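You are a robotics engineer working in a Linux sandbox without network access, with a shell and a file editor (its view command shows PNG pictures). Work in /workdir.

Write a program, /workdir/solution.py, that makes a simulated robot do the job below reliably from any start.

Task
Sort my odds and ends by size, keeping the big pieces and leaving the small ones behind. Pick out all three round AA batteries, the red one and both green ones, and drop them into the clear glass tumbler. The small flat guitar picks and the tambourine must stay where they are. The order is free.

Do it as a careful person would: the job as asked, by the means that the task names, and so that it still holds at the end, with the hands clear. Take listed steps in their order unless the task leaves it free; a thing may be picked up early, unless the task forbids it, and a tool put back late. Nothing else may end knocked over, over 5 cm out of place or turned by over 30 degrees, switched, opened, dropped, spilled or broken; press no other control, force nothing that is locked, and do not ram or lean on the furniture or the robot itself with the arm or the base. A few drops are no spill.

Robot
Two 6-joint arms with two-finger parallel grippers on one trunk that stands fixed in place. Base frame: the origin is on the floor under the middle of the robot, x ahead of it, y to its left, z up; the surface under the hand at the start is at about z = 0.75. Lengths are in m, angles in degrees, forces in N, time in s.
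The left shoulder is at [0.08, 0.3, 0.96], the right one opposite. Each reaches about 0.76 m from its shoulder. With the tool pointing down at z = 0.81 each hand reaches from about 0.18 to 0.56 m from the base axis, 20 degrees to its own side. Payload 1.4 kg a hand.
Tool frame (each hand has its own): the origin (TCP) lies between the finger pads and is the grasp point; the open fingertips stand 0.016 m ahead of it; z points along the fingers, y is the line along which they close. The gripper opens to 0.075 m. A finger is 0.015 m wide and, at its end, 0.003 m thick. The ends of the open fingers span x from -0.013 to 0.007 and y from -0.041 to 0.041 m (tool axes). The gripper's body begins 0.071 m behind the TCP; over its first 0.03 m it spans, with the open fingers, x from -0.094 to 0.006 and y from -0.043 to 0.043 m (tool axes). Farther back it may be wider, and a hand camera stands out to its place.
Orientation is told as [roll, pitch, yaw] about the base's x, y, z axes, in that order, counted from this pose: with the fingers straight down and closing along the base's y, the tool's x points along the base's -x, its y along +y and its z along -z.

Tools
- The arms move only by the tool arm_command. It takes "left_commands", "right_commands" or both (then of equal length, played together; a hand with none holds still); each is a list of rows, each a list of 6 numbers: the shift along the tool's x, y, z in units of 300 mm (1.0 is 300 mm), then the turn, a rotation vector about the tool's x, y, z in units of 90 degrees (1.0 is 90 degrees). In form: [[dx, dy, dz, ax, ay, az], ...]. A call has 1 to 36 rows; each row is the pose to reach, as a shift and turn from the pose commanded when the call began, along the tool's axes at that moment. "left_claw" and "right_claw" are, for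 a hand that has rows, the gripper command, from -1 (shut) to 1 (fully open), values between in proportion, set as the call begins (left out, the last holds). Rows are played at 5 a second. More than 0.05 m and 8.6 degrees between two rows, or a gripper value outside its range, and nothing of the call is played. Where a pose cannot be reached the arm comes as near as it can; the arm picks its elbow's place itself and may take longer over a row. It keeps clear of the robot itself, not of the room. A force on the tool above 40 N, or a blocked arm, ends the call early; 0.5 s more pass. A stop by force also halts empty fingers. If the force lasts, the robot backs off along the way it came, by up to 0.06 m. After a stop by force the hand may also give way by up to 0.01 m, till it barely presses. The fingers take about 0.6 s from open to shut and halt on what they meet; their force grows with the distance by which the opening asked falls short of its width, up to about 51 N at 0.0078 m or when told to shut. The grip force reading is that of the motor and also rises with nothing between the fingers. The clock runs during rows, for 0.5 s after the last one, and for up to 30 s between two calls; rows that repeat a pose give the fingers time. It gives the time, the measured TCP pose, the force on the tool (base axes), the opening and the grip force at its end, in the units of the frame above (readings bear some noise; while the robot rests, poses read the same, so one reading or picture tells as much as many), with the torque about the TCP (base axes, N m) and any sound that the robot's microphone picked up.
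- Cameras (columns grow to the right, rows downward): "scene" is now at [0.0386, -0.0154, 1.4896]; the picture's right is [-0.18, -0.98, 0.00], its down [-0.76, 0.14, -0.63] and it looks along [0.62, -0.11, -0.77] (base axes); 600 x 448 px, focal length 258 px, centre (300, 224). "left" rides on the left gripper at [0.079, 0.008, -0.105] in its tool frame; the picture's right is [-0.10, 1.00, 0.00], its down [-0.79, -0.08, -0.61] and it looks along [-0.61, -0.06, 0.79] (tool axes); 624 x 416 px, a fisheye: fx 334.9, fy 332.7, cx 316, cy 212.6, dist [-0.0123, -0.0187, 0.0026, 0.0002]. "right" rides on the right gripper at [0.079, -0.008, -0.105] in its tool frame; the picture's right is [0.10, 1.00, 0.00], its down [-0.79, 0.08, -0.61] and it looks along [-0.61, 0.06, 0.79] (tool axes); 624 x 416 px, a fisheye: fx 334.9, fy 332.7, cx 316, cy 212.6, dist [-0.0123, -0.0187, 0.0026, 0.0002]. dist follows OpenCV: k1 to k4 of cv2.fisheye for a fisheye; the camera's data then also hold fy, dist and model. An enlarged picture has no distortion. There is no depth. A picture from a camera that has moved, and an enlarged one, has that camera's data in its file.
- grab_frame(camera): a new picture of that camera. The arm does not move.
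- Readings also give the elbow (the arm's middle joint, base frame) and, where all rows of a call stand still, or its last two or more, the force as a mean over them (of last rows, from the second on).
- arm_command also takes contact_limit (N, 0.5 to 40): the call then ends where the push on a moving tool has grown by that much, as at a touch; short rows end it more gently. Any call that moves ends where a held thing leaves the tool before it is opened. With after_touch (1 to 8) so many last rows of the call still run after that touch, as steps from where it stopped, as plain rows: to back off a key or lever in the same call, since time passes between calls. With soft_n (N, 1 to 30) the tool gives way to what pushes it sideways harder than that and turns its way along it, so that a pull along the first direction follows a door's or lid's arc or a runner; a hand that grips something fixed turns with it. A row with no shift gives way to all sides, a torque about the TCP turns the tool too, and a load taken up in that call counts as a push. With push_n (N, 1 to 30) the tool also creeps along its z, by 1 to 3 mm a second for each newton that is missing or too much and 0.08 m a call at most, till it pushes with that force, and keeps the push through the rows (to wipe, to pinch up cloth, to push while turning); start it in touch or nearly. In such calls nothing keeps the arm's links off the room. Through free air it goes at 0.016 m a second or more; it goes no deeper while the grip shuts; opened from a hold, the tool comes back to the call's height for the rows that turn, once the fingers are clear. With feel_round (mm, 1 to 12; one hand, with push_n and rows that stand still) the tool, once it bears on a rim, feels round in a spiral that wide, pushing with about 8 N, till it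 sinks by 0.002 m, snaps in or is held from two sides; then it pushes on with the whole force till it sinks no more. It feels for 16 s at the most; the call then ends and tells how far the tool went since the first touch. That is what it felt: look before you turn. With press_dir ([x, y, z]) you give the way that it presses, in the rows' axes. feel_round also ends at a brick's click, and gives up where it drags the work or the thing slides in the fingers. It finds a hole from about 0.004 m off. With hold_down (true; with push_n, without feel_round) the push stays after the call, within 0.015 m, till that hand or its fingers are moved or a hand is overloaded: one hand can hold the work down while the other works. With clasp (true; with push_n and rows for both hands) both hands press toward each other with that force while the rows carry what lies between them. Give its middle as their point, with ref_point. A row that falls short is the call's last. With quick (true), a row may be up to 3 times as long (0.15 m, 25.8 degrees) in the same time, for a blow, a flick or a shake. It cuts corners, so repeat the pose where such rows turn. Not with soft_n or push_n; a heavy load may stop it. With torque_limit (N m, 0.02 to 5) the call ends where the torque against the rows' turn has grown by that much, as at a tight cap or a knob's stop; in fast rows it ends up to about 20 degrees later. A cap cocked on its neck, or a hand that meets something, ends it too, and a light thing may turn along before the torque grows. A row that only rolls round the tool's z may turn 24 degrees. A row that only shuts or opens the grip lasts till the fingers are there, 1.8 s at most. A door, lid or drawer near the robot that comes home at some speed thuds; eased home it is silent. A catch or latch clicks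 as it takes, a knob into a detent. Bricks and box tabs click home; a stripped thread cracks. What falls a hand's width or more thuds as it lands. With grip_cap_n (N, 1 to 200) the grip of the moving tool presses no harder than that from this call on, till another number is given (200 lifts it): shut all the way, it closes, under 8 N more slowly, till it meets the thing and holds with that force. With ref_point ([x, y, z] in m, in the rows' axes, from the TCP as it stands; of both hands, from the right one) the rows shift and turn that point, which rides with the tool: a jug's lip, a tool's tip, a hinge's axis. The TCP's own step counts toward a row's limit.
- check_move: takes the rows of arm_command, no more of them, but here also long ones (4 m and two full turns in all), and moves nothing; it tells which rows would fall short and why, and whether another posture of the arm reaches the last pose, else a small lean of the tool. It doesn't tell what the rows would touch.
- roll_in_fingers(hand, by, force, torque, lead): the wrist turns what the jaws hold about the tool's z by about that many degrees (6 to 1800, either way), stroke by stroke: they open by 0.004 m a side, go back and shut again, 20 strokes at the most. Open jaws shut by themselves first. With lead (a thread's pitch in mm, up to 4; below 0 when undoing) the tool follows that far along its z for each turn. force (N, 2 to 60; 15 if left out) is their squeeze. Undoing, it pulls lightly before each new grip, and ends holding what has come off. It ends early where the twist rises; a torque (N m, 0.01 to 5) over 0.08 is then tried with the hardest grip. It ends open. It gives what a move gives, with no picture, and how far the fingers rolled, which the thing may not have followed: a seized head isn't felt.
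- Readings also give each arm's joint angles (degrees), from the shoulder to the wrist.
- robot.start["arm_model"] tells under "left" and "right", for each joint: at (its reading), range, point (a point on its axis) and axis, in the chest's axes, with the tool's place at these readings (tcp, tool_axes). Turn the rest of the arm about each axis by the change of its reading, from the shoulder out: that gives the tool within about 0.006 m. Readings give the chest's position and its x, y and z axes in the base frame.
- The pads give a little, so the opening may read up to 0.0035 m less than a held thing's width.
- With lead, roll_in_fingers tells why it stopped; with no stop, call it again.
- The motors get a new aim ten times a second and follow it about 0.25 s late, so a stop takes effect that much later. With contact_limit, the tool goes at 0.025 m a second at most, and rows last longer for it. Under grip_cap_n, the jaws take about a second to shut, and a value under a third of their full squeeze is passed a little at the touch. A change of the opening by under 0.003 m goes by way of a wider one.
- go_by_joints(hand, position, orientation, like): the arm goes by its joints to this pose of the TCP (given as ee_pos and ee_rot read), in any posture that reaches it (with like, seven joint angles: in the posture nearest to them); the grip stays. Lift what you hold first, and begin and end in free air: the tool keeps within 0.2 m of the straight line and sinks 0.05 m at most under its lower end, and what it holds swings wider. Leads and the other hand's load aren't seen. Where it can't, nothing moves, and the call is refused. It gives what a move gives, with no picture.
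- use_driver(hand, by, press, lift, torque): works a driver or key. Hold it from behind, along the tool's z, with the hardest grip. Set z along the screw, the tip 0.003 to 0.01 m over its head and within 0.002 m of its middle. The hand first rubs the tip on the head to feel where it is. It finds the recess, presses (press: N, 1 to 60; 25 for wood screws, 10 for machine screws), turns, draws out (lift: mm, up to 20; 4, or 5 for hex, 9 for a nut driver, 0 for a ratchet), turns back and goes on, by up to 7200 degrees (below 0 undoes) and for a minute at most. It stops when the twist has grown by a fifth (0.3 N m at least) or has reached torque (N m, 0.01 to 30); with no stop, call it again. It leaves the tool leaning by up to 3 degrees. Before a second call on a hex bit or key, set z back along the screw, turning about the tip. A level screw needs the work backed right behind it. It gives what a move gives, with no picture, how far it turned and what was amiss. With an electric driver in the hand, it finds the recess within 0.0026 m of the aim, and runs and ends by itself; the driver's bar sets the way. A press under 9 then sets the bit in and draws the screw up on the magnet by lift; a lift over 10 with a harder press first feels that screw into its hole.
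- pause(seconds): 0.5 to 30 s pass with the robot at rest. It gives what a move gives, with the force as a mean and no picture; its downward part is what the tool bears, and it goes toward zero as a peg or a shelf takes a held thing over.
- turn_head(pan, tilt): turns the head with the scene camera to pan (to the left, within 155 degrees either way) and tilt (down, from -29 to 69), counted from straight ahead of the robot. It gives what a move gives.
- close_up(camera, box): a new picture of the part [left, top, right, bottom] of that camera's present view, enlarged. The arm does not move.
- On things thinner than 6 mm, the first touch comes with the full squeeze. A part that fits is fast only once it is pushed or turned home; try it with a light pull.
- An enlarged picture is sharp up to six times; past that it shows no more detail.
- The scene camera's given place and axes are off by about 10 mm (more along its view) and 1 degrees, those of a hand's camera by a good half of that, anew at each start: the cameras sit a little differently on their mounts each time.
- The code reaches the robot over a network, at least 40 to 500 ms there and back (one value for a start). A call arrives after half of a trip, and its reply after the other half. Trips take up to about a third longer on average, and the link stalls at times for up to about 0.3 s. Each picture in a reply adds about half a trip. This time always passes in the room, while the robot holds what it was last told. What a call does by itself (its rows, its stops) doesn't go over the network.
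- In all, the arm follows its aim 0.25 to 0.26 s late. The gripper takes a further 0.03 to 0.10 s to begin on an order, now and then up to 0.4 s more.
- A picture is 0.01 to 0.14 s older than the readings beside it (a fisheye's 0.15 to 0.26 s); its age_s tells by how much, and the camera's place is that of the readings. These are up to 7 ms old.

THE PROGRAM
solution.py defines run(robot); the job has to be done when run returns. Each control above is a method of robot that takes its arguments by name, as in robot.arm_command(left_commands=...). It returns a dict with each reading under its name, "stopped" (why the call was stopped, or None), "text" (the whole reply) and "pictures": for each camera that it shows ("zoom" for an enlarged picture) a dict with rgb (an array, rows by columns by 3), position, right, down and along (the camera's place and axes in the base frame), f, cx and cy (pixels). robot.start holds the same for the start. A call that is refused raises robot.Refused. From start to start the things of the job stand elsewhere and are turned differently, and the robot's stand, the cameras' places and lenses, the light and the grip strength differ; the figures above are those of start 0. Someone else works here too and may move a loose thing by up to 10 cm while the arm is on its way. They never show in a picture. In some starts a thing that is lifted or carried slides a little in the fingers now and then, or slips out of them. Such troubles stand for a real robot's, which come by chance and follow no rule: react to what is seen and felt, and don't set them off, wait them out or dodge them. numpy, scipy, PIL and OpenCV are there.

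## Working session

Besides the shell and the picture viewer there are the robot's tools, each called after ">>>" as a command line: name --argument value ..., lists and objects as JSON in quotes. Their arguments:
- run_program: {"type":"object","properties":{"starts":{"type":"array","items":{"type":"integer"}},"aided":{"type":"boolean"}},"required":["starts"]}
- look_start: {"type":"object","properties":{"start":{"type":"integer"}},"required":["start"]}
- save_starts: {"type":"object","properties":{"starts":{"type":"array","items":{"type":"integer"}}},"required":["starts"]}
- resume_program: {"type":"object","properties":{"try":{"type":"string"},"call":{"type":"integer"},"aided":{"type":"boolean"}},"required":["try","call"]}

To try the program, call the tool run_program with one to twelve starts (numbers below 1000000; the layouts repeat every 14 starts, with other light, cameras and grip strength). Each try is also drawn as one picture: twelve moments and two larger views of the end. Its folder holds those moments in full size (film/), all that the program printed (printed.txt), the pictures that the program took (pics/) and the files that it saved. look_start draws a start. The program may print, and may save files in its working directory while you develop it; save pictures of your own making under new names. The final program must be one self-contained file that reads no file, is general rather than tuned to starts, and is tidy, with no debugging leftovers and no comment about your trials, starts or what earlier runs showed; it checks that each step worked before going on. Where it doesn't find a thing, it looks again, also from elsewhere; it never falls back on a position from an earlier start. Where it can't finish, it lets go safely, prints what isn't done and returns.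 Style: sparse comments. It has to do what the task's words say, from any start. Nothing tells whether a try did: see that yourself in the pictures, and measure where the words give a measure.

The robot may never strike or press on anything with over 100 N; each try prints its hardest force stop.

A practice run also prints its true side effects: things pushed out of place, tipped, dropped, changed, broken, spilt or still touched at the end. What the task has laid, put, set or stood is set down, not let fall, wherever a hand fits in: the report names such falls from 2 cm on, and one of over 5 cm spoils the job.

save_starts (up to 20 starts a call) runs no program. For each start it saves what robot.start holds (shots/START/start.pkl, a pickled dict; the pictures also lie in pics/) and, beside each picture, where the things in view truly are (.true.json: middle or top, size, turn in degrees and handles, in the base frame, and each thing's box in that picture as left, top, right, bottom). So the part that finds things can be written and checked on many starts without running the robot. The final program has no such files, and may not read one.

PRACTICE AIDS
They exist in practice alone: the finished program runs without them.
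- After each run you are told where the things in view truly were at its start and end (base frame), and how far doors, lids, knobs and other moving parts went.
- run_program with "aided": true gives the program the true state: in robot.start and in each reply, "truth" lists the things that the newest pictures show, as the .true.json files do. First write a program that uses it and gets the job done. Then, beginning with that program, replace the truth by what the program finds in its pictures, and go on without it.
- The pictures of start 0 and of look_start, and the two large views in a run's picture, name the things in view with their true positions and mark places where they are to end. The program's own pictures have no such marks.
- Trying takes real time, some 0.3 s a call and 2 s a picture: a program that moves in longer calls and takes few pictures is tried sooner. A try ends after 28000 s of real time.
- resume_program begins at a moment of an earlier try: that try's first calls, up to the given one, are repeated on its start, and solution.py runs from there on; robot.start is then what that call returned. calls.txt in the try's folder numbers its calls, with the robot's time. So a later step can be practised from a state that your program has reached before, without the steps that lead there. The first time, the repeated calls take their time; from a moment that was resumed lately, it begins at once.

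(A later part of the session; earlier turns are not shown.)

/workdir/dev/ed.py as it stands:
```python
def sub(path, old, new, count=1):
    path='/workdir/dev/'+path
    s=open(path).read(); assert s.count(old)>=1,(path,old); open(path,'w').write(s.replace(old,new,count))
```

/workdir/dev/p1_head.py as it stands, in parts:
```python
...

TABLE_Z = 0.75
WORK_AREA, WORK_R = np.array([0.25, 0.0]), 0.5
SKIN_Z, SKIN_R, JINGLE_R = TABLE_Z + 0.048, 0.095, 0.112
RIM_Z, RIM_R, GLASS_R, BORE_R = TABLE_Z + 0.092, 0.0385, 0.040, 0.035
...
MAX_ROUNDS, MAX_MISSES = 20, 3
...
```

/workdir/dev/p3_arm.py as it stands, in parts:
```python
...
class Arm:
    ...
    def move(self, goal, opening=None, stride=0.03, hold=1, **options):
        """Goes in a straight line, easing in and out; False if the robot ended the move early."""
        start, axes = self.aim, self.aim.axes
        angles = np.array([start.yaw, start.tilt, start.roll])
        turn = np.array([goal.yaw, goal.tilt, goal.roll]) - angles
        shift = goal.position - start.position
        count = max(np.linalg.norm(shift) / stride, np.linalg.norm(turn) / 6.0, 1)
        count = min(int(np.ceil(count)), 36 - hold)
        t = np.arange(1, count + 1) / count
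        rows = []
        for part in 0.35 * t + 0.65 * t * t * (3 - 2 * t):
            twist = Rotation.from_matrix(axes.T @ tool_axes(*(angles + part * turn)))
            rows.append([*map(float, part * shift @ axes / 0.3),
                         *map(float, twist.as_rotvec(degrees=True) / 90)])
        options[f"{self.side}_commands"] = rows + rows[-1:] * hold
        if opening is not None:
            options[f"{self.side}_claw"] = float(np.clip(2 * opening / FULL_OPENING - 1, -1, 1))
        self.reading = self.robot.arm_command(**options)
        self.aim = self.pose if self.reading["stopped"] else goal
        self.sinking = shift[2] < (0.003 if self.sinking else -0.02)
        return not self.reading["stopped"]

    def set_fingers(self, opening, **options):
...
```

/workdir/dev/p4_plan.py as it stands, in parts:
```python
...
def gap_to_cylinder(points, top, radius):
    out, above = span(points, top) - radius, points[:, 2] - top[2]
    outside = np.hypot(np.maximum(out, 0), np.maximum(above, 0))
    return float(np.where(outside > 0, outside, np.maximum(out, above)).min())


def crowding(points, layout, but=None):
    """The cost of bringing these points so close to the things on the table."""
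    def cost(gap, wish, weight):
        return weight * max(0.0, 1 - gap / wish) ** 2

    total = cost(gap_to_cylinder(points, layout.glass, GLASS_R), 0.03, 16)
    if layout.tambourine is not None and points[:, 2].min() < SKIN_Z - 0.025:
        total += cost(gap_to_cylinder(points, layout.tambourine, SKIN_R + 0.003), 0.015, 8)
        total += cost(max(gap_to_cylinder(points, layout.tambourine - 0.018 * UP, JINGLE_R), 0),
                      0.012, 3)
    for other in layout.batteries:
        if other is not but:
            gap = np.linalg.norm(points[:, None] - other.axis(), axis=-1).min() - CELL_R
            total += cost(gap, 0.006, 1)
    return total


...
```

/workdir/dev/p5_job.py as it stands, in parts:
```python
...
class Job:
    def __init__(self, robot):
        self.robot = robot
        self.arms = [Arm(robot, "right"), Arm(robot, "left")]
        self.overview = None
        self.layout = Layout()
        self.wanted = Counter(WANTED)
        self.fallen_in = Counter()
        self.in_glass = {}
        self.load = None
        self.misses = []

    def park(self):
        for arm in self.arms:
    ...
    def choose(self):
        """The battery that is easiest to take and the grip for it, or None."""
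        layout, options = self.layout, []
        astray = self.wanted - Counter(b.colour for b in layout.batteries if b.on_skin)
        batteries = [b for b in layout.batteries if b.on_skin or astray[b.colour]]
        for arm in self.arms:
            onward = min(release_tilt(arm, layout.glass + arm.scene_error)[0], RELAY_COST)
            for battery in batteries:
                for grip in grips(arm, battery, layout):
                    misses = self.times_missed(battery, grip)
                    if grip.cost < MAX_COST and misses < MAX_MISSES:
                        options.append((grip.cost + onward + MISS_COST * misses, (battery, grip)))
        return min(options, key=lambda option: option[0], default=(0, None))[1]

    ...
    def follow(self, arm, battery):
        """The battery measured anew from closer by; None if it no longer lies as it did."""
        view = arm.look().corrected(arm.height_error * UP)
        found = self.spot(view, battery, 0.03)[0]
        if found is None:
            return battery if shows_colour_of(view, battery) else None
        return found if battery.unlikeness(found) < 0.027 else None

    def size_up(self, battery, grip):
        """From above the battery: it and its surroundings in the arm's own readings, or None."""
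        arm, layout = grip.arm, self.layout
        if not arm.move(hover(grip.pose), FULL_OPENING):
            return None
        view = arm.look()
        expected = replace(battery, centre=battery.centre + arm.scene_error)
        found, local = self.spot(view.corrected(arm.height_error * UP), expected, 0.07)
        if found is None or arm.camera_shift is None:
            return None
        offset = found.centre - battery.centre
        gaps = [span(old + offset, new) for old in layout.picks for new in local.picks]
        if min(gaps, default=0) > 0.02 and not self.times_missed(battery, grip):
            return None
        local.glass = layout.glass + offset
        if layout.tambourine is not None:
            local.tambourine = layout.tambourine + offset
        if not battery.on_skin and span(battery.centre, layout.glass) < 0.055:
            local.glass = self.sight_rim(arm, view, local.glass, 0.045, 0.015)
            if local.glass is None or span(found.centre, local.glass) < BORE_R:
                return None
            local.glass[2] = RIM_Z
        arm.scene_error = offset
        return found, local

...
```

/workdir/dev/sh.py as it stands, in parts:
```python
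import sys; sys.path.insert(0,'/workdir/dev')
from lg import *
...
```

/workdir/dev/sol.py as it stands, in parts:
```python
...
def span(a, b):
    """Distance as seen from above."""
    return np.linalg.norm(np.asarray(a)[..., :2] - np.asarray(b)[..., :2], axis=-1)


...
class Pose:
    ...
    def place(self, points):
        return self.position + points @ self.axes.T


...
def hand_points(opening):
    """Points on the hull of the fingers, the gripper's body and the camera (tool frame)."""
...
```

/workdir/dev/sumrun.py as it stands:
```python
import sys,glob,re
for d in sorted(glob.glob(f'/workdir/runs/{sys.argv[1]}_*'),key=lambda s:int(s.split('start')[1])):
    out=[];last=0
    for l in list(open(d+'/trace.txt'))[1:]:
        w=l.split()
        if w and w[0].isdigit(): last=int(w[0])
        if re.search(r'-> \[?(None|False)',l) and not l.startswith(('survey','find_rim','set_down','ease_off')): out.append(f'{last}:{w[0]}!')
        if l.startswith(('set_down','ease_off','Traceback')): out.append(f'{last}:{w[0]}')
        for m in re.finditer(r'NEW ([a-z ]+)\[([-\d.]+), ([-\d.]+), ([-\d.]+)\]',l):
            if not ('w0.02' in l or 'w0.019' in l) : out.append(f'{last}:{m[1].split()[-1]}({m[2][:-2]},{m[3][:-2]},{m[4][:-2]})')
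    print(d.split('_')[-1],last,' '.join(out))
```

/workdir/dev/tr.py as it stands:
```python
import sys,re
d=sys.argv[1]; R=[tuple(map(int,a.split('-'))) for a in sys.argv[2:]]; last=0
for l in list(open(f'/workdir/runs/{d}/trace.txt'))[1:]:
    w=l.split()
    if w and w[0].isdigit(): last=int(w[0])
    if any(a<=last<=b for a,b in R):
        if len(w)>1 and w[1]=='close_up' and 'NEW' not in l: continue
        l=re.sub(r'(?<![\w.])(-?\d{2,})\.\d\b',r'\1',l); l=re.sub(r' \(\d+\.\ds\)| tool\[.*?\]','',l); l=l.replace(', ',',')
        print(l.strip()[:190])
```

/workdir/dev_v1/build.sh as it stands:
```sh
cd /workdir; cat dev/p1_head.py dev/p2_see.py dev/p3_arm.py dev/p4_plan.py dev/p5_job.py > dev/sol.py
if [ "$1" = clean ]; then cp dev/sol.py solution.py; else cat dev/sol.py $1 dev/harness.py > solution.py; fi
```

```bash
cd /workdir && cat > /tmp/t2.py <<'EOF'
import sys; sys.path.insert(0,'/workdir/dev')
from sol import *
for p,y,t in (((.2022,.1079,.8583),49.5,7.6),((.2006,.0957,.8623),49.9,6.8),((.2109,.1091,.8605),-130.3,.3),((.210,.1085,.8417),-130.3,.2)):
    P=Pose(np.array(p),y,t).place(hand_points(.034)); k=span(P,np.zeros(3)).argmin(); print(span(P,np.zeros(3)).min().round(3),P[k].round(3))
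EOF
python /tmp/t2.py; python dev/tr.py 008_start9 60-76 | cut -c1-150
```

```text
0.115 [0.109 0.037 0.964]
0.111 [0.108 0.025 0.97 ]
0.131 [0.108 0.073 0.921]
0.13 [0.107 0.073 0.902]
find_rim_near -> Rim(0.74 [366,146,846] [2.8 0.8])
sight_rim -> [367,144,846]
release_pose -> [365,142,850]y56t42
61 86 r [365,142,864] [0.2,-42,55] Fz2.1 w0.0134 HELD[368,142,849] h[0.826,0.873]
find_rim_near -> Rim(0.57 [367,145,846] [2.6 0.1])
sight_rim -> [367,145,846]
63 88 r [364,142,849] [0.2,-42,55] Fz3.1 w0.0134 HELD[367,142,834] h[0.811,0.858]
64 90 r [364,142,849] [0.1,-42,55] Fz2.2 w0.0207 NEW aa battery[354,136,787]@-127
65 91 r [366,140,909] [0.1,-40,55] Fz-2.4 w0.0207
drop_in -> True
deliver -> True
66 95 r [249,-448,997] [0.2,-0.4,0.0] Fz-2.4 w0.0207
67 96 r [249,-448,999] [0.2,-0.4,0.1] Fz-2.1 w0.0207
add -> Layout(t[386,-162,798] g[378,141,842] [r[404,26,757]@75 g[211,106,757]@50] picks 2)
colours_in_glass -> {'red': 0,'green': 0}
survey -> [g[211,106,757]@50 Grip(right [213,108,766]y50t7 o0.034 c0.22)]
71 103 r [200,92,903] [0.4,-7.2,49] Fz-1.2 w0.0749
size_up -> [g[198,119,757]@50 Layout(t[372,-149,798] g[365,154,842] [r[383,34,757]@71 g[198,119,757]@50] picks 0)]
73 105 r [202,107,858] [0.4,-7.6,49] Fz1.5 w0.0339  ["right hand out of reach,approached as far as the arm can: row 4 (row 4: the arm would meet the r
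follow -> g[198,120,757]@50
75 107 r [202,113,821] [0.5,-7.9,49] Fz2.2 w0.0339
touch_down -> True
pick_up -> None
76 109 r [199,110,955] [0.2,-7.0,49] Fz-4.3 w0.0339
```

```bash
cd /workdir && python - <<'EOF'
import sys; sys.path.insert(0,'/workdir/dev')
from ed import sub
sub('p1_head.py','TABLE_Z = 0.75\n','TABLE_Z, TRUNK_X = 0.75, 0.112\n')
sub('p4_plan.py','''    total = cost(gap_to_cylinder(points, layout.glass, GLASS_R), 0.03, 16)
''','''    total = cost(gap_to_cylinder(points, layout.glass, GLASS_R), 0.03, 16)
    total += cost(points[:, 0].min() - TRUNK_X, 0.02, 16)
''')
sub('p4_plan.py','so close to the things on the table."""','so close to the trunk and the things on the table."""')
sub('p3_arm.py','''        self.aim = self.pose if self.reading["stopped"] else goal
        self.sinking = shift[2] < (0.003 if self.sinking else -0.02)
        return not self.reading["stopped"]
''','''        arrived = not self.reading["stopped"] and "out of reach" not in self.reading["text"]
        self.aim = goal if arrived else self.pose
        self.sinking = shift[2] < (0.003 if self.sinking else -0.02)
        return arrived
''')
sub('p3_arm.py','False if the robot ended the move early.','False if it was stopped or fell short.')
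sub('p5_job.py','''        self.misses = []
''','''        self.misses = []
        self.unconfirmed = []
''')
sub('p5_job.py','''        batteries = [b for b in layout.batteries if b.on_skin or astray[b.colour]]
''','''        batteries = [b for b in layout.batteries if (b.on_skin or astray[b.colour])
                     and sum(span(b.centre, p) < 0.03 for p in self.unconfirmed) < MAX_MISSES]
''')
sub('p5_job.py','''        if found is None or arm.camera_shift is None:
            return None
''','''        if found is None:
            self.unconfirmed.append(battery.centre)
        if found is None or arm.camera_shift is None:
            return None
''')
EOF
sh dev/build.sh; grep -c "out of reach" runs/00[456]_*/trace.txt | grep -v ":0"; grep -n "find_camera_shift -> None" -B3 -A3 runs/00[78]_*/trace.txt | cut -c1-170 | head -40
```

```text
runs/008_start9/trace.txt-131-survey -> [g[211.8, 106.4, 757.1]@50 Grip(left [209.2, 103.4, 766.0]y-130t0 o0.034 c0.26)] (1.7s)
runs/008_start9/trace.txt-132-  82 121.7 l [219.5, 121.5, 901.5] [-0.3, 0.0, -130.0] Fz-0.4 w0.075  
runs/008_start9/trace.txt-133-  83 close_up left
runs/008_start9/trace.txt:134:find_camera_shift -> None (0.5s)
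runs/008_start9/trace.txt-135-size_up -> None (0.6s)
runs/008_start9/trace.txt-136-pick_up -> None (0.6s)
runs/008_start9/trace.txt-137-  84 127.6 l [248.1, 448.9, 998.6] [0.2, -0.1, -0.6] Fz-1.6 w0.075  
```

>>> run_program --starts '[100,101,102,103,104,105,106,107,108,109,110,111]'

```text
start 100: the program ran to its end; ended at 122 s after 85 calls; force stops 0; side effects: none; picture: runs/009_start100/film.png
truly, at the start (base frame, m): aa battery middle [0.465, -0.06, 0.805], turned -90.0 degrees; tumbler middle [0.413, 0.095, 0.796], turned -100.0 degrees; aa battery middle [0.375, -0.06, 0.805], turned -90.0 degrees; aa battery middle [0.39, -0.145, 0.805], turned -90.0 degrees; guitar pick middle [0.474, -0.139, 0.799], turned -90.0 degrees; guitar pick middle [0.419, -0.099, 0.799], turned -90.0 degrees; headphone lead middle [0.665, 0.366, 0.76]; tambourine middle [0.425, -0.101, 0.774], turned -90.0 degrees; headphones middle [0.78, 0.17, 0.783], turned -90.0 degrees; microphone lead middle [0.772, 0.442, 0.762]
truly, at the end (base frame, m): aa battery middle [0.427, 0.09, 0.773], turned -110.0 degrees; tumbler middle [0.413, 0.095, 0.796], turned -100.0 degrees; aa battery middle [0.415, 0.097, 0.769], turned -106.0 degrees; aa battery middle [0.4, 0.099, 0.769], turned -106.0 degrees; guitar pick middle [0.475, -0.139, 0.799], turned -90.0 degrees; guitar pick middle [0.42, -0.099, 0.799], turned -90.0 degrees; microfibre cloth middle [0.56, -0.466, 0.753], its own corners [[0.395, -0.297, 0.753], [0.393, -0.62, 0.754], [0.716, -0.628, 0.753], [0.718, -0.305, 0.755]], 100% lying open; tambourine middle [0.427, -0.101, 0.774], turned -90.0 degrees
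truly, parts that move: tape stop key slides from 0 (shut) to 4 (open) mm: -0 at the start, -0 to -0 on the way, -0 at the end; tape play key slides from 0 (shut) to 4 (open) mm: -0 at the start, -0 to -0 on the way, -0 at the end; tape rewind key slides from 0 (shut) to 4 (open) mm: -0 at the start, -0 to -0 on the way, -0 at the end; cassette lid turns from 0 (shut) to 105 (open) degrees: -0 at the start, -0 to -0 on the way, -0 at the end
All three batteries are in the tumbler.
events []

start 101: the program ran to its end; ended at 152 s after 95 calls; force stops 0; side effects: none; picture: runs/009_start101/film.png
truly, at the start (base frame, m): aa battery middle [0.465, -0.06, 0.805], turned -90.0 degrees; tumbler middle [0.407, 0.094, 0.796], turned -170.0 degrees; aa battery middle [0.375, -0.06, 0.805], turned -90.0 degrees; aa battery middle [0.39, -0.145, 0.805], turned -90.0 degrees; guitar pick middle [0.474, -0.139, 0.799], turned -90.0 degrees; guitar pick middle [0.419, -0.099, 0.799], turned -90.0 degrees; tambourine middle [0.425, -0.1, 0.774], turned -90.0 degrees
truly, at the end (base frame, m): aa battery middle [0.407, 0.095, 0.769], turned -155.0 degrees; tumbler middle [0.407, 0.094, 0.796], turned -169.0 degrees; aa battery middle [0.401, 0.107, 0.769], turned -155.0 degrees; aa battery middle [0.413, 0.081, 0.769], turned -155.0 degrees; guitar pick middle [0.473, -0.139, 0.799], turned -90.0 degrees; guitar pick middle [0.418, -0.099, 0.799], turned -90.0 degrees; microfibre cloth middle [0.561, -0.466, 0.753], its own corners [[0.395, -0.296, 0.753], [0.393, -0.62, 0.754], [0.716, -0.628, 0.753], [0.718, -0.305, 0.755]], 100% lying open; tambourine middle [0.424, -0.1, 0.774], turned -90.0 degrees
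truly, parts that move: tape stop key slides from 0 (shut) to 4 (open) mm: -0 at the start, -0 to -0 on the way, -0 at the end; tape play key slides from 0 (shut) to 4 (open) mm: -0 at the start, -0 to -0 on the way, -0 at the end; tape rewind key slides from 0 (shut) to 4 (open) mm: -0 at the start, -0 to -0 on the way, -0 at the end; cassette lid turns from 0 (shut) to 105 (open) degrees: -0 at the start, -0 to -0 on the way, -0 at the end
All three batteries are in the tumbler.
events []

start 102: the program ran to its end; ended at 111 s after 85 calls; force stops 0; side effects: none; picture: runs/009_start102/film.png
truly, at the start (base frame, m): aa battery middle [0.465, -0.06, 0.805], turned -90.0 degrees; tumbler middle [0.383, 0.181, 0.796], turned -56.0 degrees; aa battery middle [0.375, -0.06, 0.805], turned -90.0 degrees; aa battery middle [0.39, -0.145, 0.805], turned -90.0 degrees; guitar pick middle [0.474, -0.139, 0.799], turned -90.0 degrees; guitar pick middle [0.419, -0.099, 0.799], turned -90.0 degrees; tambourine middle [0.425, -0.101, 0.774], turned -90.0 degrees
truly, at the end (base frame, m): aa battery middle [0.397, 0.179, 0.769], turned -96.0 degrees; tumbler middle [0.383, 0.181, 0.796], turned -56.0 degrees; aa battery middle [0.369, 0.183, 0.769], turned -96.0 degrees; aa battery middle [0.383, 0.18, 0.769], turned -96.0 degrees; guitar pick middle [0.473, -0.139, 0.799], turned -90.0 degrees; guitar pick middle [0.418, -0.099, 0.799], turned -90.0 degrees; microfibre cloth middle [0.56, -0.466, 0.753], its own corners [[0.395, -0.297, 0.753], [0.393, -0.62, 0.754], [0.716, -0.628, 0.753], [0.718, -0.305, 0.755]], 100% lying open; tambourine middle [0.425, -0.101, 0.774], turned -90.0 degrees
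truly, parts that move: tape stop key slides from 0 (shut) to 4 (open) mm: -0 at the start, -0 to -0 on the way, -0 at the end; tape play key slides from 0 (shut) to 4 (open) mm: -0 at the start, -0 to -0 on the way, -0 at the end; tape rewind key slides from 0 (shut) to 4 (open) mm: -0 at the start, -0 to -0 on the way, -0 at the end; cassette lid turns from 0 (shut) to 105 (open) degrees: -0 at the start, -0 to -0 on the way, -0 at the end
All three batteries are in the tumbler.
events []

start 103: the program ran to its end; ended at 114 s after 85 calls; force stops 0; side effects: none; picture: runs/009_start103/film.png
truly, at the start (base frame, m): aa battery middle [0.465, -0.11, 0.805], turned -90.0 degrees; tumbler middle [0.437, 0.104, 0.796], turned 47.0 degrees; aa battery middle [0.375, -0.11, 0.805], turned -90.0 degrees; aa battery middle [0.39, -0.195, 0.805], turned -90.0 degrees; guitar pick middle [0.474, -0.189, 0.799], turned -90.0 degrees; guitar pick middle [0.419, -0.149, 0.799], turned -90.0 degrees; tambourine middle [0.425, -0.151, 0.774], turned -90.0 degrees; song book middle [0.665, -0.235, 0.757], turned -95.0 degrees; headphone lead middle [0.665, 0.316, 0.76]
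truly, at the end (base frame, m): aa battery middle [0.435, 0.1, 0.769], turned -27.0 degrees; tumbler middle [0.437, 0.104, 0.796], turned 47.0 degrees; aa battery middle [0.424, 0.094, 0.78], turned -51.0 degrees; aa battery middle [0.449, 0.118, 0.788], turned 61.0 degrees; guitar pick middle [0.474, -0.189, 0.799], turned -90.0 degrees; guitar pick middle [0.419, -0.149, 0.799], turned -90.0 degrees; tambourine middle [0.425, -0.151, 0.774], turned -90.0 degrees; microfibre cloth middle [0.56, -0.516, 0.753], its own corners [[0.395, -0.347, 0.753], [0.393, -0.67, 0.754], [0.716, -0.678, 0.753], [0.718, -0.355, 0.755]], 100% lying open
truly, parts that move: tape stop key slides from 0 (shut) to 4 (open) mm: -0 at the start, -0 to -0 on the way, -0 at the end; tape play key slides from 0 (shut) to 4 (open) mm: -0 at the start, -0 to -0 on the way, -0 at the end; tape rewind key slides from 0 (shut) to 4 (open) mm: -0 at the start, -0 to -0 on the way, -0 at the end; cassette lid turns from 0 (shut) to 105 (open) degrees: -0 at the start, -0 to -0 on the way, -0 at the end
All three batteries are in the tumbler.
events []

start 104: the program ran to its end; ended at 146 s after 95 calls; force stops 0; side effects: none; picture: runs/009_start104/film.png
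truly, at the start (base frame, m): aa battery middle [0.465, -0.01, 0.805], turned -90.0 degrees; tumbler middle [0.414, 0.184, 0.796], turned -150.0 degrees; aa battery middle [0.375, -0.01, 0.805], turned -90.0 degrees; aa battery middle [0.39, -0.095, 0.805], turned -90.0 degrees; guitar pick middle [0.474, -0.089, 0.799], turned -90.0 degrees; guitar pick middle [0.419, -0.049, 0.799], turned -90.0 degrees; tambourine middle [0.425, -0.051, 0.774], turned -90.0 degrees
truly, at the end (base frame, m): aa battery middle [0.412, 0.184, 0.775], turned -163.0 degrees; tumbler middle [0.414, 0.184, 0.796], turned -150.0 degrees; aa battery middle [0.413, 0.197, 0.769], turned 4.0 degrees; aa battery middle [0.421, 0.173, 0.769], turned -149.0 degrees; guitar pick middle [0.475, -0.089, 0.799], turned -90.0 degrees; guitar pick middle [0.42, -0.049, 0.799], turned -90.0 degrees; microfibre cloth middle [0.56, -0.416, 0.753], its own corners [[0.395, -0.247, 0.753], [0.393, -0.57, 0.754], [0.716, -0.578, 0.753], [0.718, -0.255, 0.755]], 100% lying open
truly, parts that move: tape stop key slides from 0 (shut) to 4 (open) mm: -0 at the start, -0 to -0 on the way, -0 at the end; tape play key slides from 0 (shut) to 4 (open) mm: -0 at the start, -0 to -0 on the way, -0 at the end; tape rewind key slides from 0 (shut) to 4 (open) mm: -0 at the start, -0 to -0 on the way, -0 at the end; cassette lid turns from 0 (shut) to 105 (open) degrees: -0 at the start, -0 to -0 on the way, -0 at the end
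All three batteries are in the tumbler.
events []

start 105: the program ran to its end; ended at 157 s after 110 calls; force stops 0; side effects: none; picture: runs/009_start105/film.png
truly, at the start (base frame, m): aa battery middle [0.415, -0.01, 0.805], turned -90.0 degrees; tumbler middle [0.34, 0.253, 0.796], turned 101.0 degrees; aa battery middle [0.325, -0.01, 0.805], turned -90.0 degrees; aa battery middle [0.34, -0.095, 0.805], turned -90.0 degrees; guitar pick middle [0.424, -0.089, 0.799], turned -90.0 degrees; guitar pick middle [0.369, -0.049, 0.799], turned -90.0 degrees; microfibre cloth middle [0.511, -0.416, 0.753], its own corners [[0.345, -0.246, 0.753], [0.343, -0.57, 0.754], [0.666, -0.578, 0.753], [0.668, -0.255, 0.755]], 100% lying open; tambourine middle [0.375, -0.05, 0.774], turned -90.0 degrees; song book middle [0.615, -0.135, 0.757], turned -95.0 degrees; right speaker power switch middle [0.803, -0.258, 1.024], slid to 0.006 (shut 0.0, open 0.006); cassette middle [0.778, -0.145, 0.755], turned -86.0 degrees; right speaker volume knob middle [0.806, -0.255, 1.068], turned to 135.0 degrees (shut 0.0, open 270.0)
truly, at the end (base frame, m): aa battery middle [0.333, 0.265, 0.769], turned -140.0 degrees; tumbler middle [0.339, 0.255, 0.796], turned 98.0 degrees; aa battery middle [0.334, 0.266, 0.789], turned 130.0 degrees; aa battery middle [0.348, 0.244, 0.769], turned 37.0 degrees; guitar pick middle [0.424, -0.089, 0.799], turned -90.0 degrees; guitar pick middle [0.369, -0.049, 0.799], turned -90.0 degrees; microfibre cloth middle [0.511, -0.416, 0.753], its own corners [[0.345, -0.246, 0.753], [0.343, -0.57, 0.754], [0.666, -0.578, 0.753], [0.668, -0.255, 0.755]], 100% lying open; headphone lead middle [0.615, 0.417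, 0.76]
truly, parts that move: right speaker power switch slides from 0 (shut) to 6 (open) mm: 6 at the start, 6 to 6 on the way, 6 at the end; right speaker volume knob turns from 0 (shut) to 270 (open) degrees: 135 at the start, 135 to 135 on the way, 135 at the end; tape stop key slides from 0 (shut) to 4 (open) mm: -0 at the start, -0 to -0 on the way, -0 at the end; tape play key slides from 0 (shut) to 4 (open) mm: -0 at the start, -0 to -0 on the way, -0 at the end; tape rewind key slides from 0 (shut) to 4 (open) mm: -0 at the start, -0 to -0 on the way, -0 at the end; cassette lid turns from 0 (shut) to 105 (open) degrees: -0 at the start, -0 to -0 on the way, -0 at the end
All three batteries are in the tumbler.
events [(46, 'stopped in row 11 (right hand): the held thing left the tool; the commanded pose is now the measured one', ['heard: thud', 'stopped in row 11 (right hand): the held thing left the tool; the commanded pose is now the measured one'])]

start 106: the program ran to its end; ended at 125 s after 86 calls; force stops 0; side effects: none; picture: runs/009_start106/film.png
truly, at the start (base frame, m): aa battery middle [0.465, -0.01, 0.805], turned -90.0 degrees; tumbler middle [0.324, 0.199, 0.796], turned -40.0 degrees; aa battery middle [0.375, -0.01, 0.805], turned -90.0 degrees; aa battery middle [0.39, -0.095, 0.805], turned -90.0 degrees; guitar pick middle [0.474, -0.089, 0.799], turned -90.0 degrees; guitar pick middle [0.419, -0.049, 0.799], turned -90.0 degrees; microfibre cloth middle [0.561, -0.416, 0.753], its own corners [[0.395, -0.246, 0.753], [0.393, -0.57, 0.754], [0.716, -0.578, 0.753], [0.718, -0.255, 0.755]], 100% lying open; tambourine middle [0.425, -0.05, 0.774], turned -90.0 degrees; song book middle [0.665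, -0.135, 0.757], turned -95.0 degrees
truly, at the end (base frame, m): aa battery middle [0.327, 0.204, 0.773], turned -129.0 degrees; tumbler middle [0.324, 0.199, 0.796], turned -40.0 degrees; aa battery middle [0.334, 0.19, 0.769], turned -135.0 degrees; aa battery middle [0.313, 0.207, 0.769], turned -125.0 degrees; guitar pick middle [0.474, -0.089, 0.799], turned -90.0 degrees; guitar pick middle [0.419, -0.049, 0.799], turned -90.0 degrees; microfibre cloth middle [0.561, -0.416, 0.753], its own corners [[0.395, -0.246, 0.753], [0.393, -0.57, 0.754], [0.716, -0.578, 0.753], [0.718, -0.255, 0.755]], 100% lying open
truly, parts that move: tape stop key slides from 0 (shut) to 4 (open) mm: -0 at the start, -0 to -0 on the way, -0 at the end; tape play key slides from 0 (shut) to 4 (open) mm: -0 at the start, -0 to -0 on the way, -0 at the end; tape rewind key slides from 0 (shut) to 4 (open) mm: -0 at the start, -0 to -0 on the way, -0 at the end; cassette lid turns from 0 (shut) to 105 (open) degrees: -0 at the start, -0 to -0 on the way, -0 at the end
All three batteries are in the tumbler.
events []

start 107: the program ran to its end; ended at 131 s after 95 calls; force stops 0; side effects: none; picture: runs/009_start107/film.png
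truly, at the start (base frame, m): aa battery middle [0.415, -0.11, 0.805], turned -90.0 degrees; tumbler middle [0.368, 0.144, 0.796], turned -71.0 degrees; aa battery middle [0.325, -0.11, 0.805], turned -90.0 degrees; aa battery middle [0.34, -0.195, 0.805], turned -90.0 degrees; guitar pick middle [0.424, -0.189, 0.799], turned -90.0 degrees; guitar pick middle [0.369, -0.149, 0.799], turned -90.0 degrees; tambourine middle [0.375, -0.15, 0.774], turned -90.0 degrees; headphone lead middle [0.615, 0.316, 0.76]; song book middle [0.615, -0.235, 0.757], turned -95.0 degrees
truly, at the end (base frame, m): aa battery middle [0.36, 0.149, 0.769], turned -136.0 degrees; tumbler middle [0.368, 0.144, 0.796], turned -71.0 degrees; aa battery middle [0.379, 0.138, 0.769], turned -116.0 degrees; aa battery middle [0.355, 0.165, 0.787], turned -21.0 degrees; guitar pick middle [0.424, -0.189, 0.799], turned -90.0 degrees; guitar pick middle [0.369, -0.149, 0.799], turned -90.0 degrees; microfibre cloth middle [0.51, -0.516, 0.753], its own corners [[0.345, -0.347, 0.753], [0.343, -0.67, 0.754], [0.666, -0.678, 0.753], [0.668, -0.355, 0.755]], 100% lying open; tambourine middle [0.375, -0.15, 0.774], turned -90.0 degrees
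truly, parts that move: tape stop key slides from 0 (shut) to 4 (open) mm: -0 at the start, -0 to -0 on the way, -0 at the end; tape play key slides from 0 (shut) to 4 (open) mm: -0 at the start, -0 to -0 on the way, -0 at the end; tape rewind key slides from 0 (shut) to 4 (open) mm: -0 at the start, -0 to -0 on the way, -0 at the end; cassette lid turns from 0 (shut) to 105 (open) degrees: -0 at the start, -0 to -0 on the way, -0 at the end
All three batteries are in the tumbler.
events []

start 108: the program ran to its end; ended at 108 s after 84 calls; force stops 0; side effects: none; picture: runs/009_start108/film.png
truly, at the start (base frame, m): aa battery middle [0.465, -0.01, 0.805], turned -90.0 degrees; tumbler middle [0.454, 0.112, 0.796], turned -173.0 degrees; aa battery middle [0.375, -0.01, 0.805], turned -90.0 degrees; aa battery middle [0.39, -0.095, 0.805], turned -90.0 degrees; guitar pick middle [0.474, -0.089, 0.799], turned -90.0 degrees; guitar pick middle [0.419, -0.049, 0.799], turned -90.0 degrees; tambourine middle [0.425, -0.051, 0.774], turned -90.0 degrees
truly, at the end (base frame, m): aa battery middle [0.448, 0.108, 0.783], turned -164.0 degrees; tumbler middle [0.454, 0.112, 0.796], turned -173.0 degrees; aa battery middle [0.464, 0.115, 0.769], turned -92.0 degrees; aa battery middle [0.442, 0.115, 0.769], turned -105.0 degrees; guitar pick middle [0.473, -0.089, 0.799], turned -90.0 degrees; guitar pick middle [0.418, -0.049, 0.799], turned -90.0 degrees; microfibre cloth middle [0.56, -0.416, 0.753], its own corners [[0.395, -0.247, 0.753], [0.393, -0.57, 0.754], [0.716, -0.578, 0.753], [0.718, -0.255, 0.755]], 100% lying open
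truly, parts that move: tape stop key slides from 0 (shut) to 4 (open) mm: -0 at the start, -0 to -0 on the way, -0 at the end; tape play key slides from 0 (shut) to 4 (open) mm: -0 at the start, -0 to -0 on the way, -0 at the end; tape rewind key slides from 0 (shut) to 4 (open) mm: -0 at the start, -0 to -0 on the way, -0 at the end; cassette lid turns from 0 (shut) to 105 (open) degrees: -0 at the start, -0 to -0 on the way, -0 at the end
All three batteries are in the tumbler.
events []

start 109: the program ran to its end; ended at 146 s after 88 calls; force stops 0; side effects: none; picture: runs/009_start109/film.png
truly, at the start (base frame, m): aa battery middle [0.465, -0.06, 0.805], turned -90.0 degrees; tumbler middle [0.395, 0.24, 0.796], turned 149.0 degrees; aa battery middle [0.375, -0.06, 0.805], turned -90.0 degrees; aa battery middle [0.39, -0.145, 0.805], turned -90.0 degrees; guitar pick middle [0.474, -0.139, 0.799], turned -90.0 degrees; guitar pick middle [0.419, -0.099, 0.799], turned -90.0 degrees; tambourine middle [0.425, -0.1, 0.774], turned -90.0 degrees; microfibre cloth middle [0.561, -0.466, 0.753], its own corners [[0.395, -0.296, 0.753], [0.393, -0.62, 0.754], [0.716, -0.628, 0.753], [0.718, -0.305, 0.755]], 100% lying open; headphone lead middle [0.665, 0.367, 0.76]; song book middle [0.665, -0.185, 0.757], turned -95.0 degrees; headphones middle [0.78, 0.17, 0.783], turned -90.0 degrees; microphone lead middle [0.772, 0.442, 0.762]
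truly, at the end (base frame, m): aa battery middle [0.391, 0.258, 0.777], turned 25.0 degrees; tumbler middle [0.397, 0.244, 0.796], turned 152.0 degrees; aa battery middle [0.407, 0.235, 0.769], turned 50.0 degrees; aa battery middle [0.397, 0.245, 0.769], turned -130.0 degrees; guitar pick middle [0.474, -0.139, 0.799], turned -90.0 degrees; guitar pick middle [0.419, -0.099, 0.799], turned -90.0 degrees; microfibre cloth middle [0.561, -0.466, 0.753], its own corners [[0.395, -0.296, 0.753], [0.393, -0.62, 0.754], [0.716, -0.628, 0.753], [0.718, -0.305, 0.755]], 100% lying open
truly, parts that move: tape stop key slides from 0 (shut) to 4 (open) mm: -0 at the start, -0 to -0 on the way, -0 at the end; tape play key slides from 0 (shut) to 4 (open) mm: -0 at the start, -0 to -0 on the way, -0 at the end; tape rewind key slides from 0 (shut) to 4 (open) mm: -0 at the start, -0 to -0 on the way, -0 at the end; cassette lid turns from 0 (shut) to 105 (open) degrees: -0 at the start, -0 to -0 on the way, -0 at the end
All three batteries are in the tumbler.
events []

start 110: the program ran to its end; ended at 130 s after 95 calls; force stops 0; side effects: none; picture: runs/009_start110/film.png
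truly, at the start (base frame, m): aa battery middle [0.515, -0.06, 0.805], turned -90.0 degrees; tumbler middle [0.452, 0.152, 0.796], turned 64.0 degrees; aa battery middle [0.425, -0.06, 0.805], turned -90.0 degrees; aa battery middle [0.44, -0.145, 0.805], turned -90.0 degrees; guitar pick middle [0.524, -0.139, 0.799], turned -90.0 degrees; guitar pick middle [0.469, -0.099, 0.799], turned -90.0 degrees; tambourine middle [0.475, -0.101, 0.774], turned -90.0 degrees
truly, at the end (base frame, m): aa battery middle [0.45, 0.15, 0.783], turned -132.0 degrees; tumbler middle [0.452, 0.152, 0.796], turned 64.0 degrees; aa battery middle [0.455, 0.157, 0.769], turned -126.0 degrees; aa battery middle [0.463, 0.144, 0.769], turned -126.0 degrees; guitar pick middle [0.524, -0.139, 0.799], turned -90.0 degrees; guitar pick middle [0.469, -0.099, 0.799], turned -90.0 degrees; microfibre cloth middle [0.61, -0.466, 0.753], its own corners [[0.445, -0.297, 0.753], [0.443, -0.62, 0.754], [0.766, -0.629, 0.753], [0.768, -0.305, 0.755]], 100% lying open
truly, parts that move: tape stop key slides from 0 (shut) to 4 (open) mm: -0 at the start, -0 to -0 on the way, -0 at the end; tape play key slides from 0 (shut) to 4 (open) mm: -0 at the start, -0 to -0 on the way, -0 at the end; tape rewind key slides from 0 (shut) to 4 (open) mm: -0 at the start, -0 to -0 on the way, -0 at the end; cassette lid turns from 0 (shut) to 105 (open) degrees: -0 at the start, -0 to -0 on the way, -0 at the end; right speaker power switch slides from 0 (shut) to 6 (open) mm: 6 at the start, 6 to 6 on the way, 6 at the end
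All three batteries are in the tumbler.
events []

start 111: the program ran to its end; ended at 136 s after 84 calls; force stops 0; side effects: none; picture: runs/009_start111/film.png
truly, at the start (base frame, m): aa battery middle [0.415, -0.06, 0.805], turned -90.0 degrees; tumbler middle [0.393, 0.167, 0.796], turned -149.0 degrees; aa battery middle [0.325, -0.06, 0.805], turned -90.0 degrees; aa battery middle [0.34, -0.145, 0.805], turned -90.0 degrees; guitar pick middle [0.424, -0.139, 0.799], turned -90.0 degrees; guitar pick middle [0.369, -0.099, 0.799], turned -90.0 degrees; tambourine middle [0.375, -0.1, 0.774], turned -90.0 degrees; headphone lead middle [0.615, 0.367, 0.76]
truly, at the end (base frame, m): aa battery middle [0.389, 0.182, 0.787], turned 115.0 degrees; tumbler middle [0.393, 0.167, 0.796], turned -149.0 degrees; aa battery middle [0.4, 0.163, 0.778], turned -169.0 degrees; aa battery middle [0.389, 0.154, 0.769], turned 164.0 degrees; guitar pick middle [0.426, -0.139, 0.799], turned -90.0 degrees; guitar pick middle [0.371, -0.099, 0.799], turned -90.0 degrees; microfibre cloth middle [0.511, -0.466, 0.753], its own corners [[0.345, -0.296, 0.753], [0.343, -0.62, 0.754], [0.666, -0.628, 0.753], [0.668, -0.305, 0.755]], 100% lying open; tambourine middle [0.378, -0.101, 0.774], turned -90.0 degrees; headphone lead middle [0.615, 0.367, 0.76]
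truly, parts that move: tape stop key slides from 0 (shut) to 4 (open) mm: -0 at the start, -0 to -0 on the way, -0 at the end; tape play key slides from 0 (shut) to 4 (open) mm: -0 at the start, -0 to -0 on the way, -0 at the end; tape rewind key slides from 0 (shut) to 4 (open) mm: -0 at the start, -0 to -0 on the way, -0 at the end; cassette lid turns from 0 (shut) to 105 (open) degrees: -0 at the start, -0 to -0 on the way, -0 at the end
All three batteries are in the tumbler.
events []
```

```bash
cd /workdir && python dev/sumrun.py 009; python dev/tr.py 009_start105 42-82 | cut -c1-150; echo; python dev/tr.py 009_start109 0-90 | grep -A14 "sight_rim" | grep -v "^find_rim\|^add\|^colours\|^survey\|^deliver" | cut -c1-110 | head -70
```

```text
start100 85 
start101 95 13:follow! 13:pick_up!
start102 85 
start103 85 
start104 95 38:follow! 38:pick_up!
start105 110 46:deliver!
start106 86 
start107 95 13:follow! 13:pick_up!
start108 84 
start109 88 
start110 95 63:follow! 63:pick_up!
start111 84 
42 58 r [320,13,815] [-0.3,-0.6,90] Fz3.5 w0.0343
touch_down -> True
follow -> g[318,3.6,805]@-89
44 61 r [320,13,815] [-0.4,-0.6,90] Fz4.8 w0.0134
pick_up -> Load(Grip(right [319,13,814]y90t0 o0.034 c0.00) arr[10,-0.0,8.9])
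45 63 r [318,9.1,892] [0.7,0.9,90] Fz-4.6 w0.0134
46 66 r [319,236,927] [-0.1,-44,65] Fz0.4 w0.0004 stopped in row 11 (right hand): the held thing left the tool; the commanded pose is now the measured
deliver -> False
47 71 r [250,-448,1003] [0.0,-0.5,0.0] Fz-2.3 w0.0004
48 72 r [250,-448,1002] [-0.1,-0.7,0.0] Fz1.9 w0.0004
add -> Layout(t[346,-44,798] g[317,262,842] [r[394,-3.3,805]@-90 g[259,105,757]@37] picks 2)
colours_in_glass -> {'red': 0,'green': 123}
survey -> [r[394,-3.3,805]@-90 Grip(right [394,0.7,814]y90t0 o0.034 c0.07)]
52 78 r [394,-21,905] [-0.3,-0.5,89] Fz-1.4 w0.0751
size_up -> [r[412,6.6,805]@-89 Layout(t[363,-34,798] g[334,271,842] [r[412,6.6,805]@-89] picks 2)]
54 80 r [413,10,851] [-0.6,-7.2,90] Fz1.4 w0.034
follow -> r[414,4.4,805]@-89
56 82 r [413,9.3,823] [-0.7,-7.2,91] Fz1.2 w0.034
57 83 r [413,9.2,819] [-0.6,-7.1,91] Fz1.1 w0.034
58 84 r [413,9.1,817] [-0.5,-7.1,91] Fz3.4 w0.034
59 85 r [413,9.1,816] [-0.5,-7.1,91] Fz5.9 w0.0339
touch_down -> True
follow -> r[413,0.8,805]@-89
61 87 r [415,9.8,816] [-1.3,-7.3,91] Fz4.5 w0.0133
pick_up -> Load(Grip(right [412,9.5,814]y91t7 o0.034 c0.17) arr[10,-0.0,8.1])
62 89 r [413,6.4,898] [0.2,-6.6,91] Fz-3.9 w0.0133
63 92 r [321,241,922] [0.1,-45,64] Fz0.6 w0.0133
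find_rim_near -> Rim(0.73 [330,271,861] [ 4.3 -1. ])
sight_rim -> [329,266,859]
release_pose -> [337,284,863]y65t50
65 94 r [338,282,937] [-0.1,-50,64] Fz-1.6 w0.0133
66 96 r [338,282,911] [-0.1,-50,64] Fz1.7 w0.0133
find_rim_near -> Rim(0.74 [330,271,858] [ 4.9 -1.8])
sight_rim -> [328,267,860]
release_pose -> [337,284,864]y65t50
68 98 r [337,283,899] [-0.1,-50,64] Fz2.0 w0.0133
find_rim_near -> Rim(0.68 [330,270,858] [4.2 0. ])
sight_rim -> [330,267,859]
70 100 r [338,287,869] [-0.1,-51,64] Fz2.0 w0.0133
71 101 r [339,287,869] [-0.2,-51,64] Fz2.9 w0.0204
72 103 r [338,283,930] [-0.3,-49,64] Fz-3.1 w0.0204
drop_in -> True
deliver -> True
73 108 r [249,-449,1000] [0.1,-0.7,0.0] Fz-3.3 w0.0204
74 109 r [250,-449,1000] [0.1,-0.6,0.0] Fz-2.2 w0.0204
add -> Layout(t[346,-44,798] g[317,262,842] [g[259,105,757]@37] picks 2)
colours_in_glass -> {'red': 483,'green': 337}
survey -> [g[259,105,757]@37 Grip(right [255,102,766]y37t7 o0.034 c0.31)]
78 116 r [240,88,904] [0.5,-7.3,37] Fz-1.0 w0.0748
size_up -> [g[272,123,757]@38 Layout(t[359,-25,798] g[330,280,842] [g[272,123,757]@38] picks 0)]
80 118 r [271,127,809] [0.6,-14,37] Fz0.7 w0.034
follow -> g[275,117,757]@38
82 121 r [278,121,775] [0.5,-14,38] Fz4.4 w0.034

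sight_rim -> [395,235,840]
release_pose -> [394,233,854]y58t46
25 39 r [393,231,918] [0.0,-46,58] Fz-2.0 w0.0133
26 40 r [394,233,886] [0.0,-46,58] Fz1.9 w0.0133
sight_rim -> [394,235,841]
release_pose -> [393,233,855]y58t46
28 43 r [394,233,870] [0.0,-46,58] Fz1.2 w0.0133
sight_rim -> [395,235,841]
30 45 r [394,234,856] [0.0,-46,58] Fz2.4 w0.0133
31 47 r [393,234,856] [-0.1,-46,58] Fz1.3 w0.0202
32 49 r [391,232,902] [-0.1,-44,58] Fz-2.5 w0.0202
drop_in -> True
33 54 r [249,-446,998] [0.4,-0.1,-0.1] Fz-4.4 w0.0202
34 55 r [249,-447,999] [0.4,-0.1,-0.1] Fz-2.1 w0.0202
38 62 r [366,-86,902] [-0.1,-0.3,88] Fz-0.8 w0.0749
size_up -> [g[369,-59,805]@89 Layout(t[409,-100,798] g[395,238,842] [r[457,-62,805]@87 g[369,-59,805]@89] pick
40 65 r [369,-56,848] [0.0,-0.1,89] Fz0.0 w0.034
follow -> g[370,-61,805]@89
--
sight_rim -> [395,236,840]
release_pose -> [405,252,844]y58t50
50 81 r [405,252,919] [0.0,-50,58] Fz2.5 w0.0133
51 83 r [404,252,893] [0.0,-50,58] Fz0.6 w0.0133
sight_rim -> [396,235,841]
release_pose -> [406,251,845]y58t50
53 86 r [405,252,881] [0.0,-50,58] Fz1.6 w0.0133
sight_rim -> [397,235,841]
55 88 r [406,253,847] [0.0,-50,58] Fz2.4 w0.0133
56 91 r [407,254,848] [-0.3,-50,58] Fz0.4 w0.0202
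57 92 r [406,250,903] [-0.3,-49,58] Fz-2.1 w0.0202
drop_in -> True
58 98 r [250,-448,997] [0.3,-0.4,-0.1] Fz-3.1 w0.0202
59 99 r [250,-448,999] [0.3,-0.3,-0.2] Fz0.2 w0.0202
63 105 r [457,-90,906] [-0.2,-7.0,87] Fz-1.5 w0.0749
size_up -> [r[460,-58,805]@89 Layout(t[410,-97,798] g[398,244,842] [r[460,-58,805]@89] picks 2)]
65 108 r [460,-55,848] [-0.1,-7.1,89] Fz-0.4 w0.0336
follow -> r[462,-61,805]@90
--
sight_rim -> [398,238,840]
release_pose -> [408,254,844]y58t50
76 126 r [406,253,921] [0.0,-50,58] Fz-1.4 w0.0134
77 127 r [406,254,894] [-0.1,-50,58] Fz1.1 w0.0134
sight_rim -> [400,236,841]
release_pose -> [410,252,845]y58t50
79 130 r [409,254,879] [-0.1,-50,57] Fz1.0 w0.0134
sight_rim -> [400,237,841]
81 133 r [409,253,848] [0.0,-50,57] Fz2.8 w0.0134
82 135 r [411,255,847] [-0.1,-51,57] Fz3.0 w0.0204
83 136 r [410,250,904] [-0.1,-49,57] Fz-4.1 w0.0204
drop_in -> True
84 141 r [250,-446,1001] [0.2,-0.3,0.1] Fz-3.2 w0.0204
85 143 r [250,-447,1000] [0.2,-0.3,0.1] Fz-0.5 w0.0204
```

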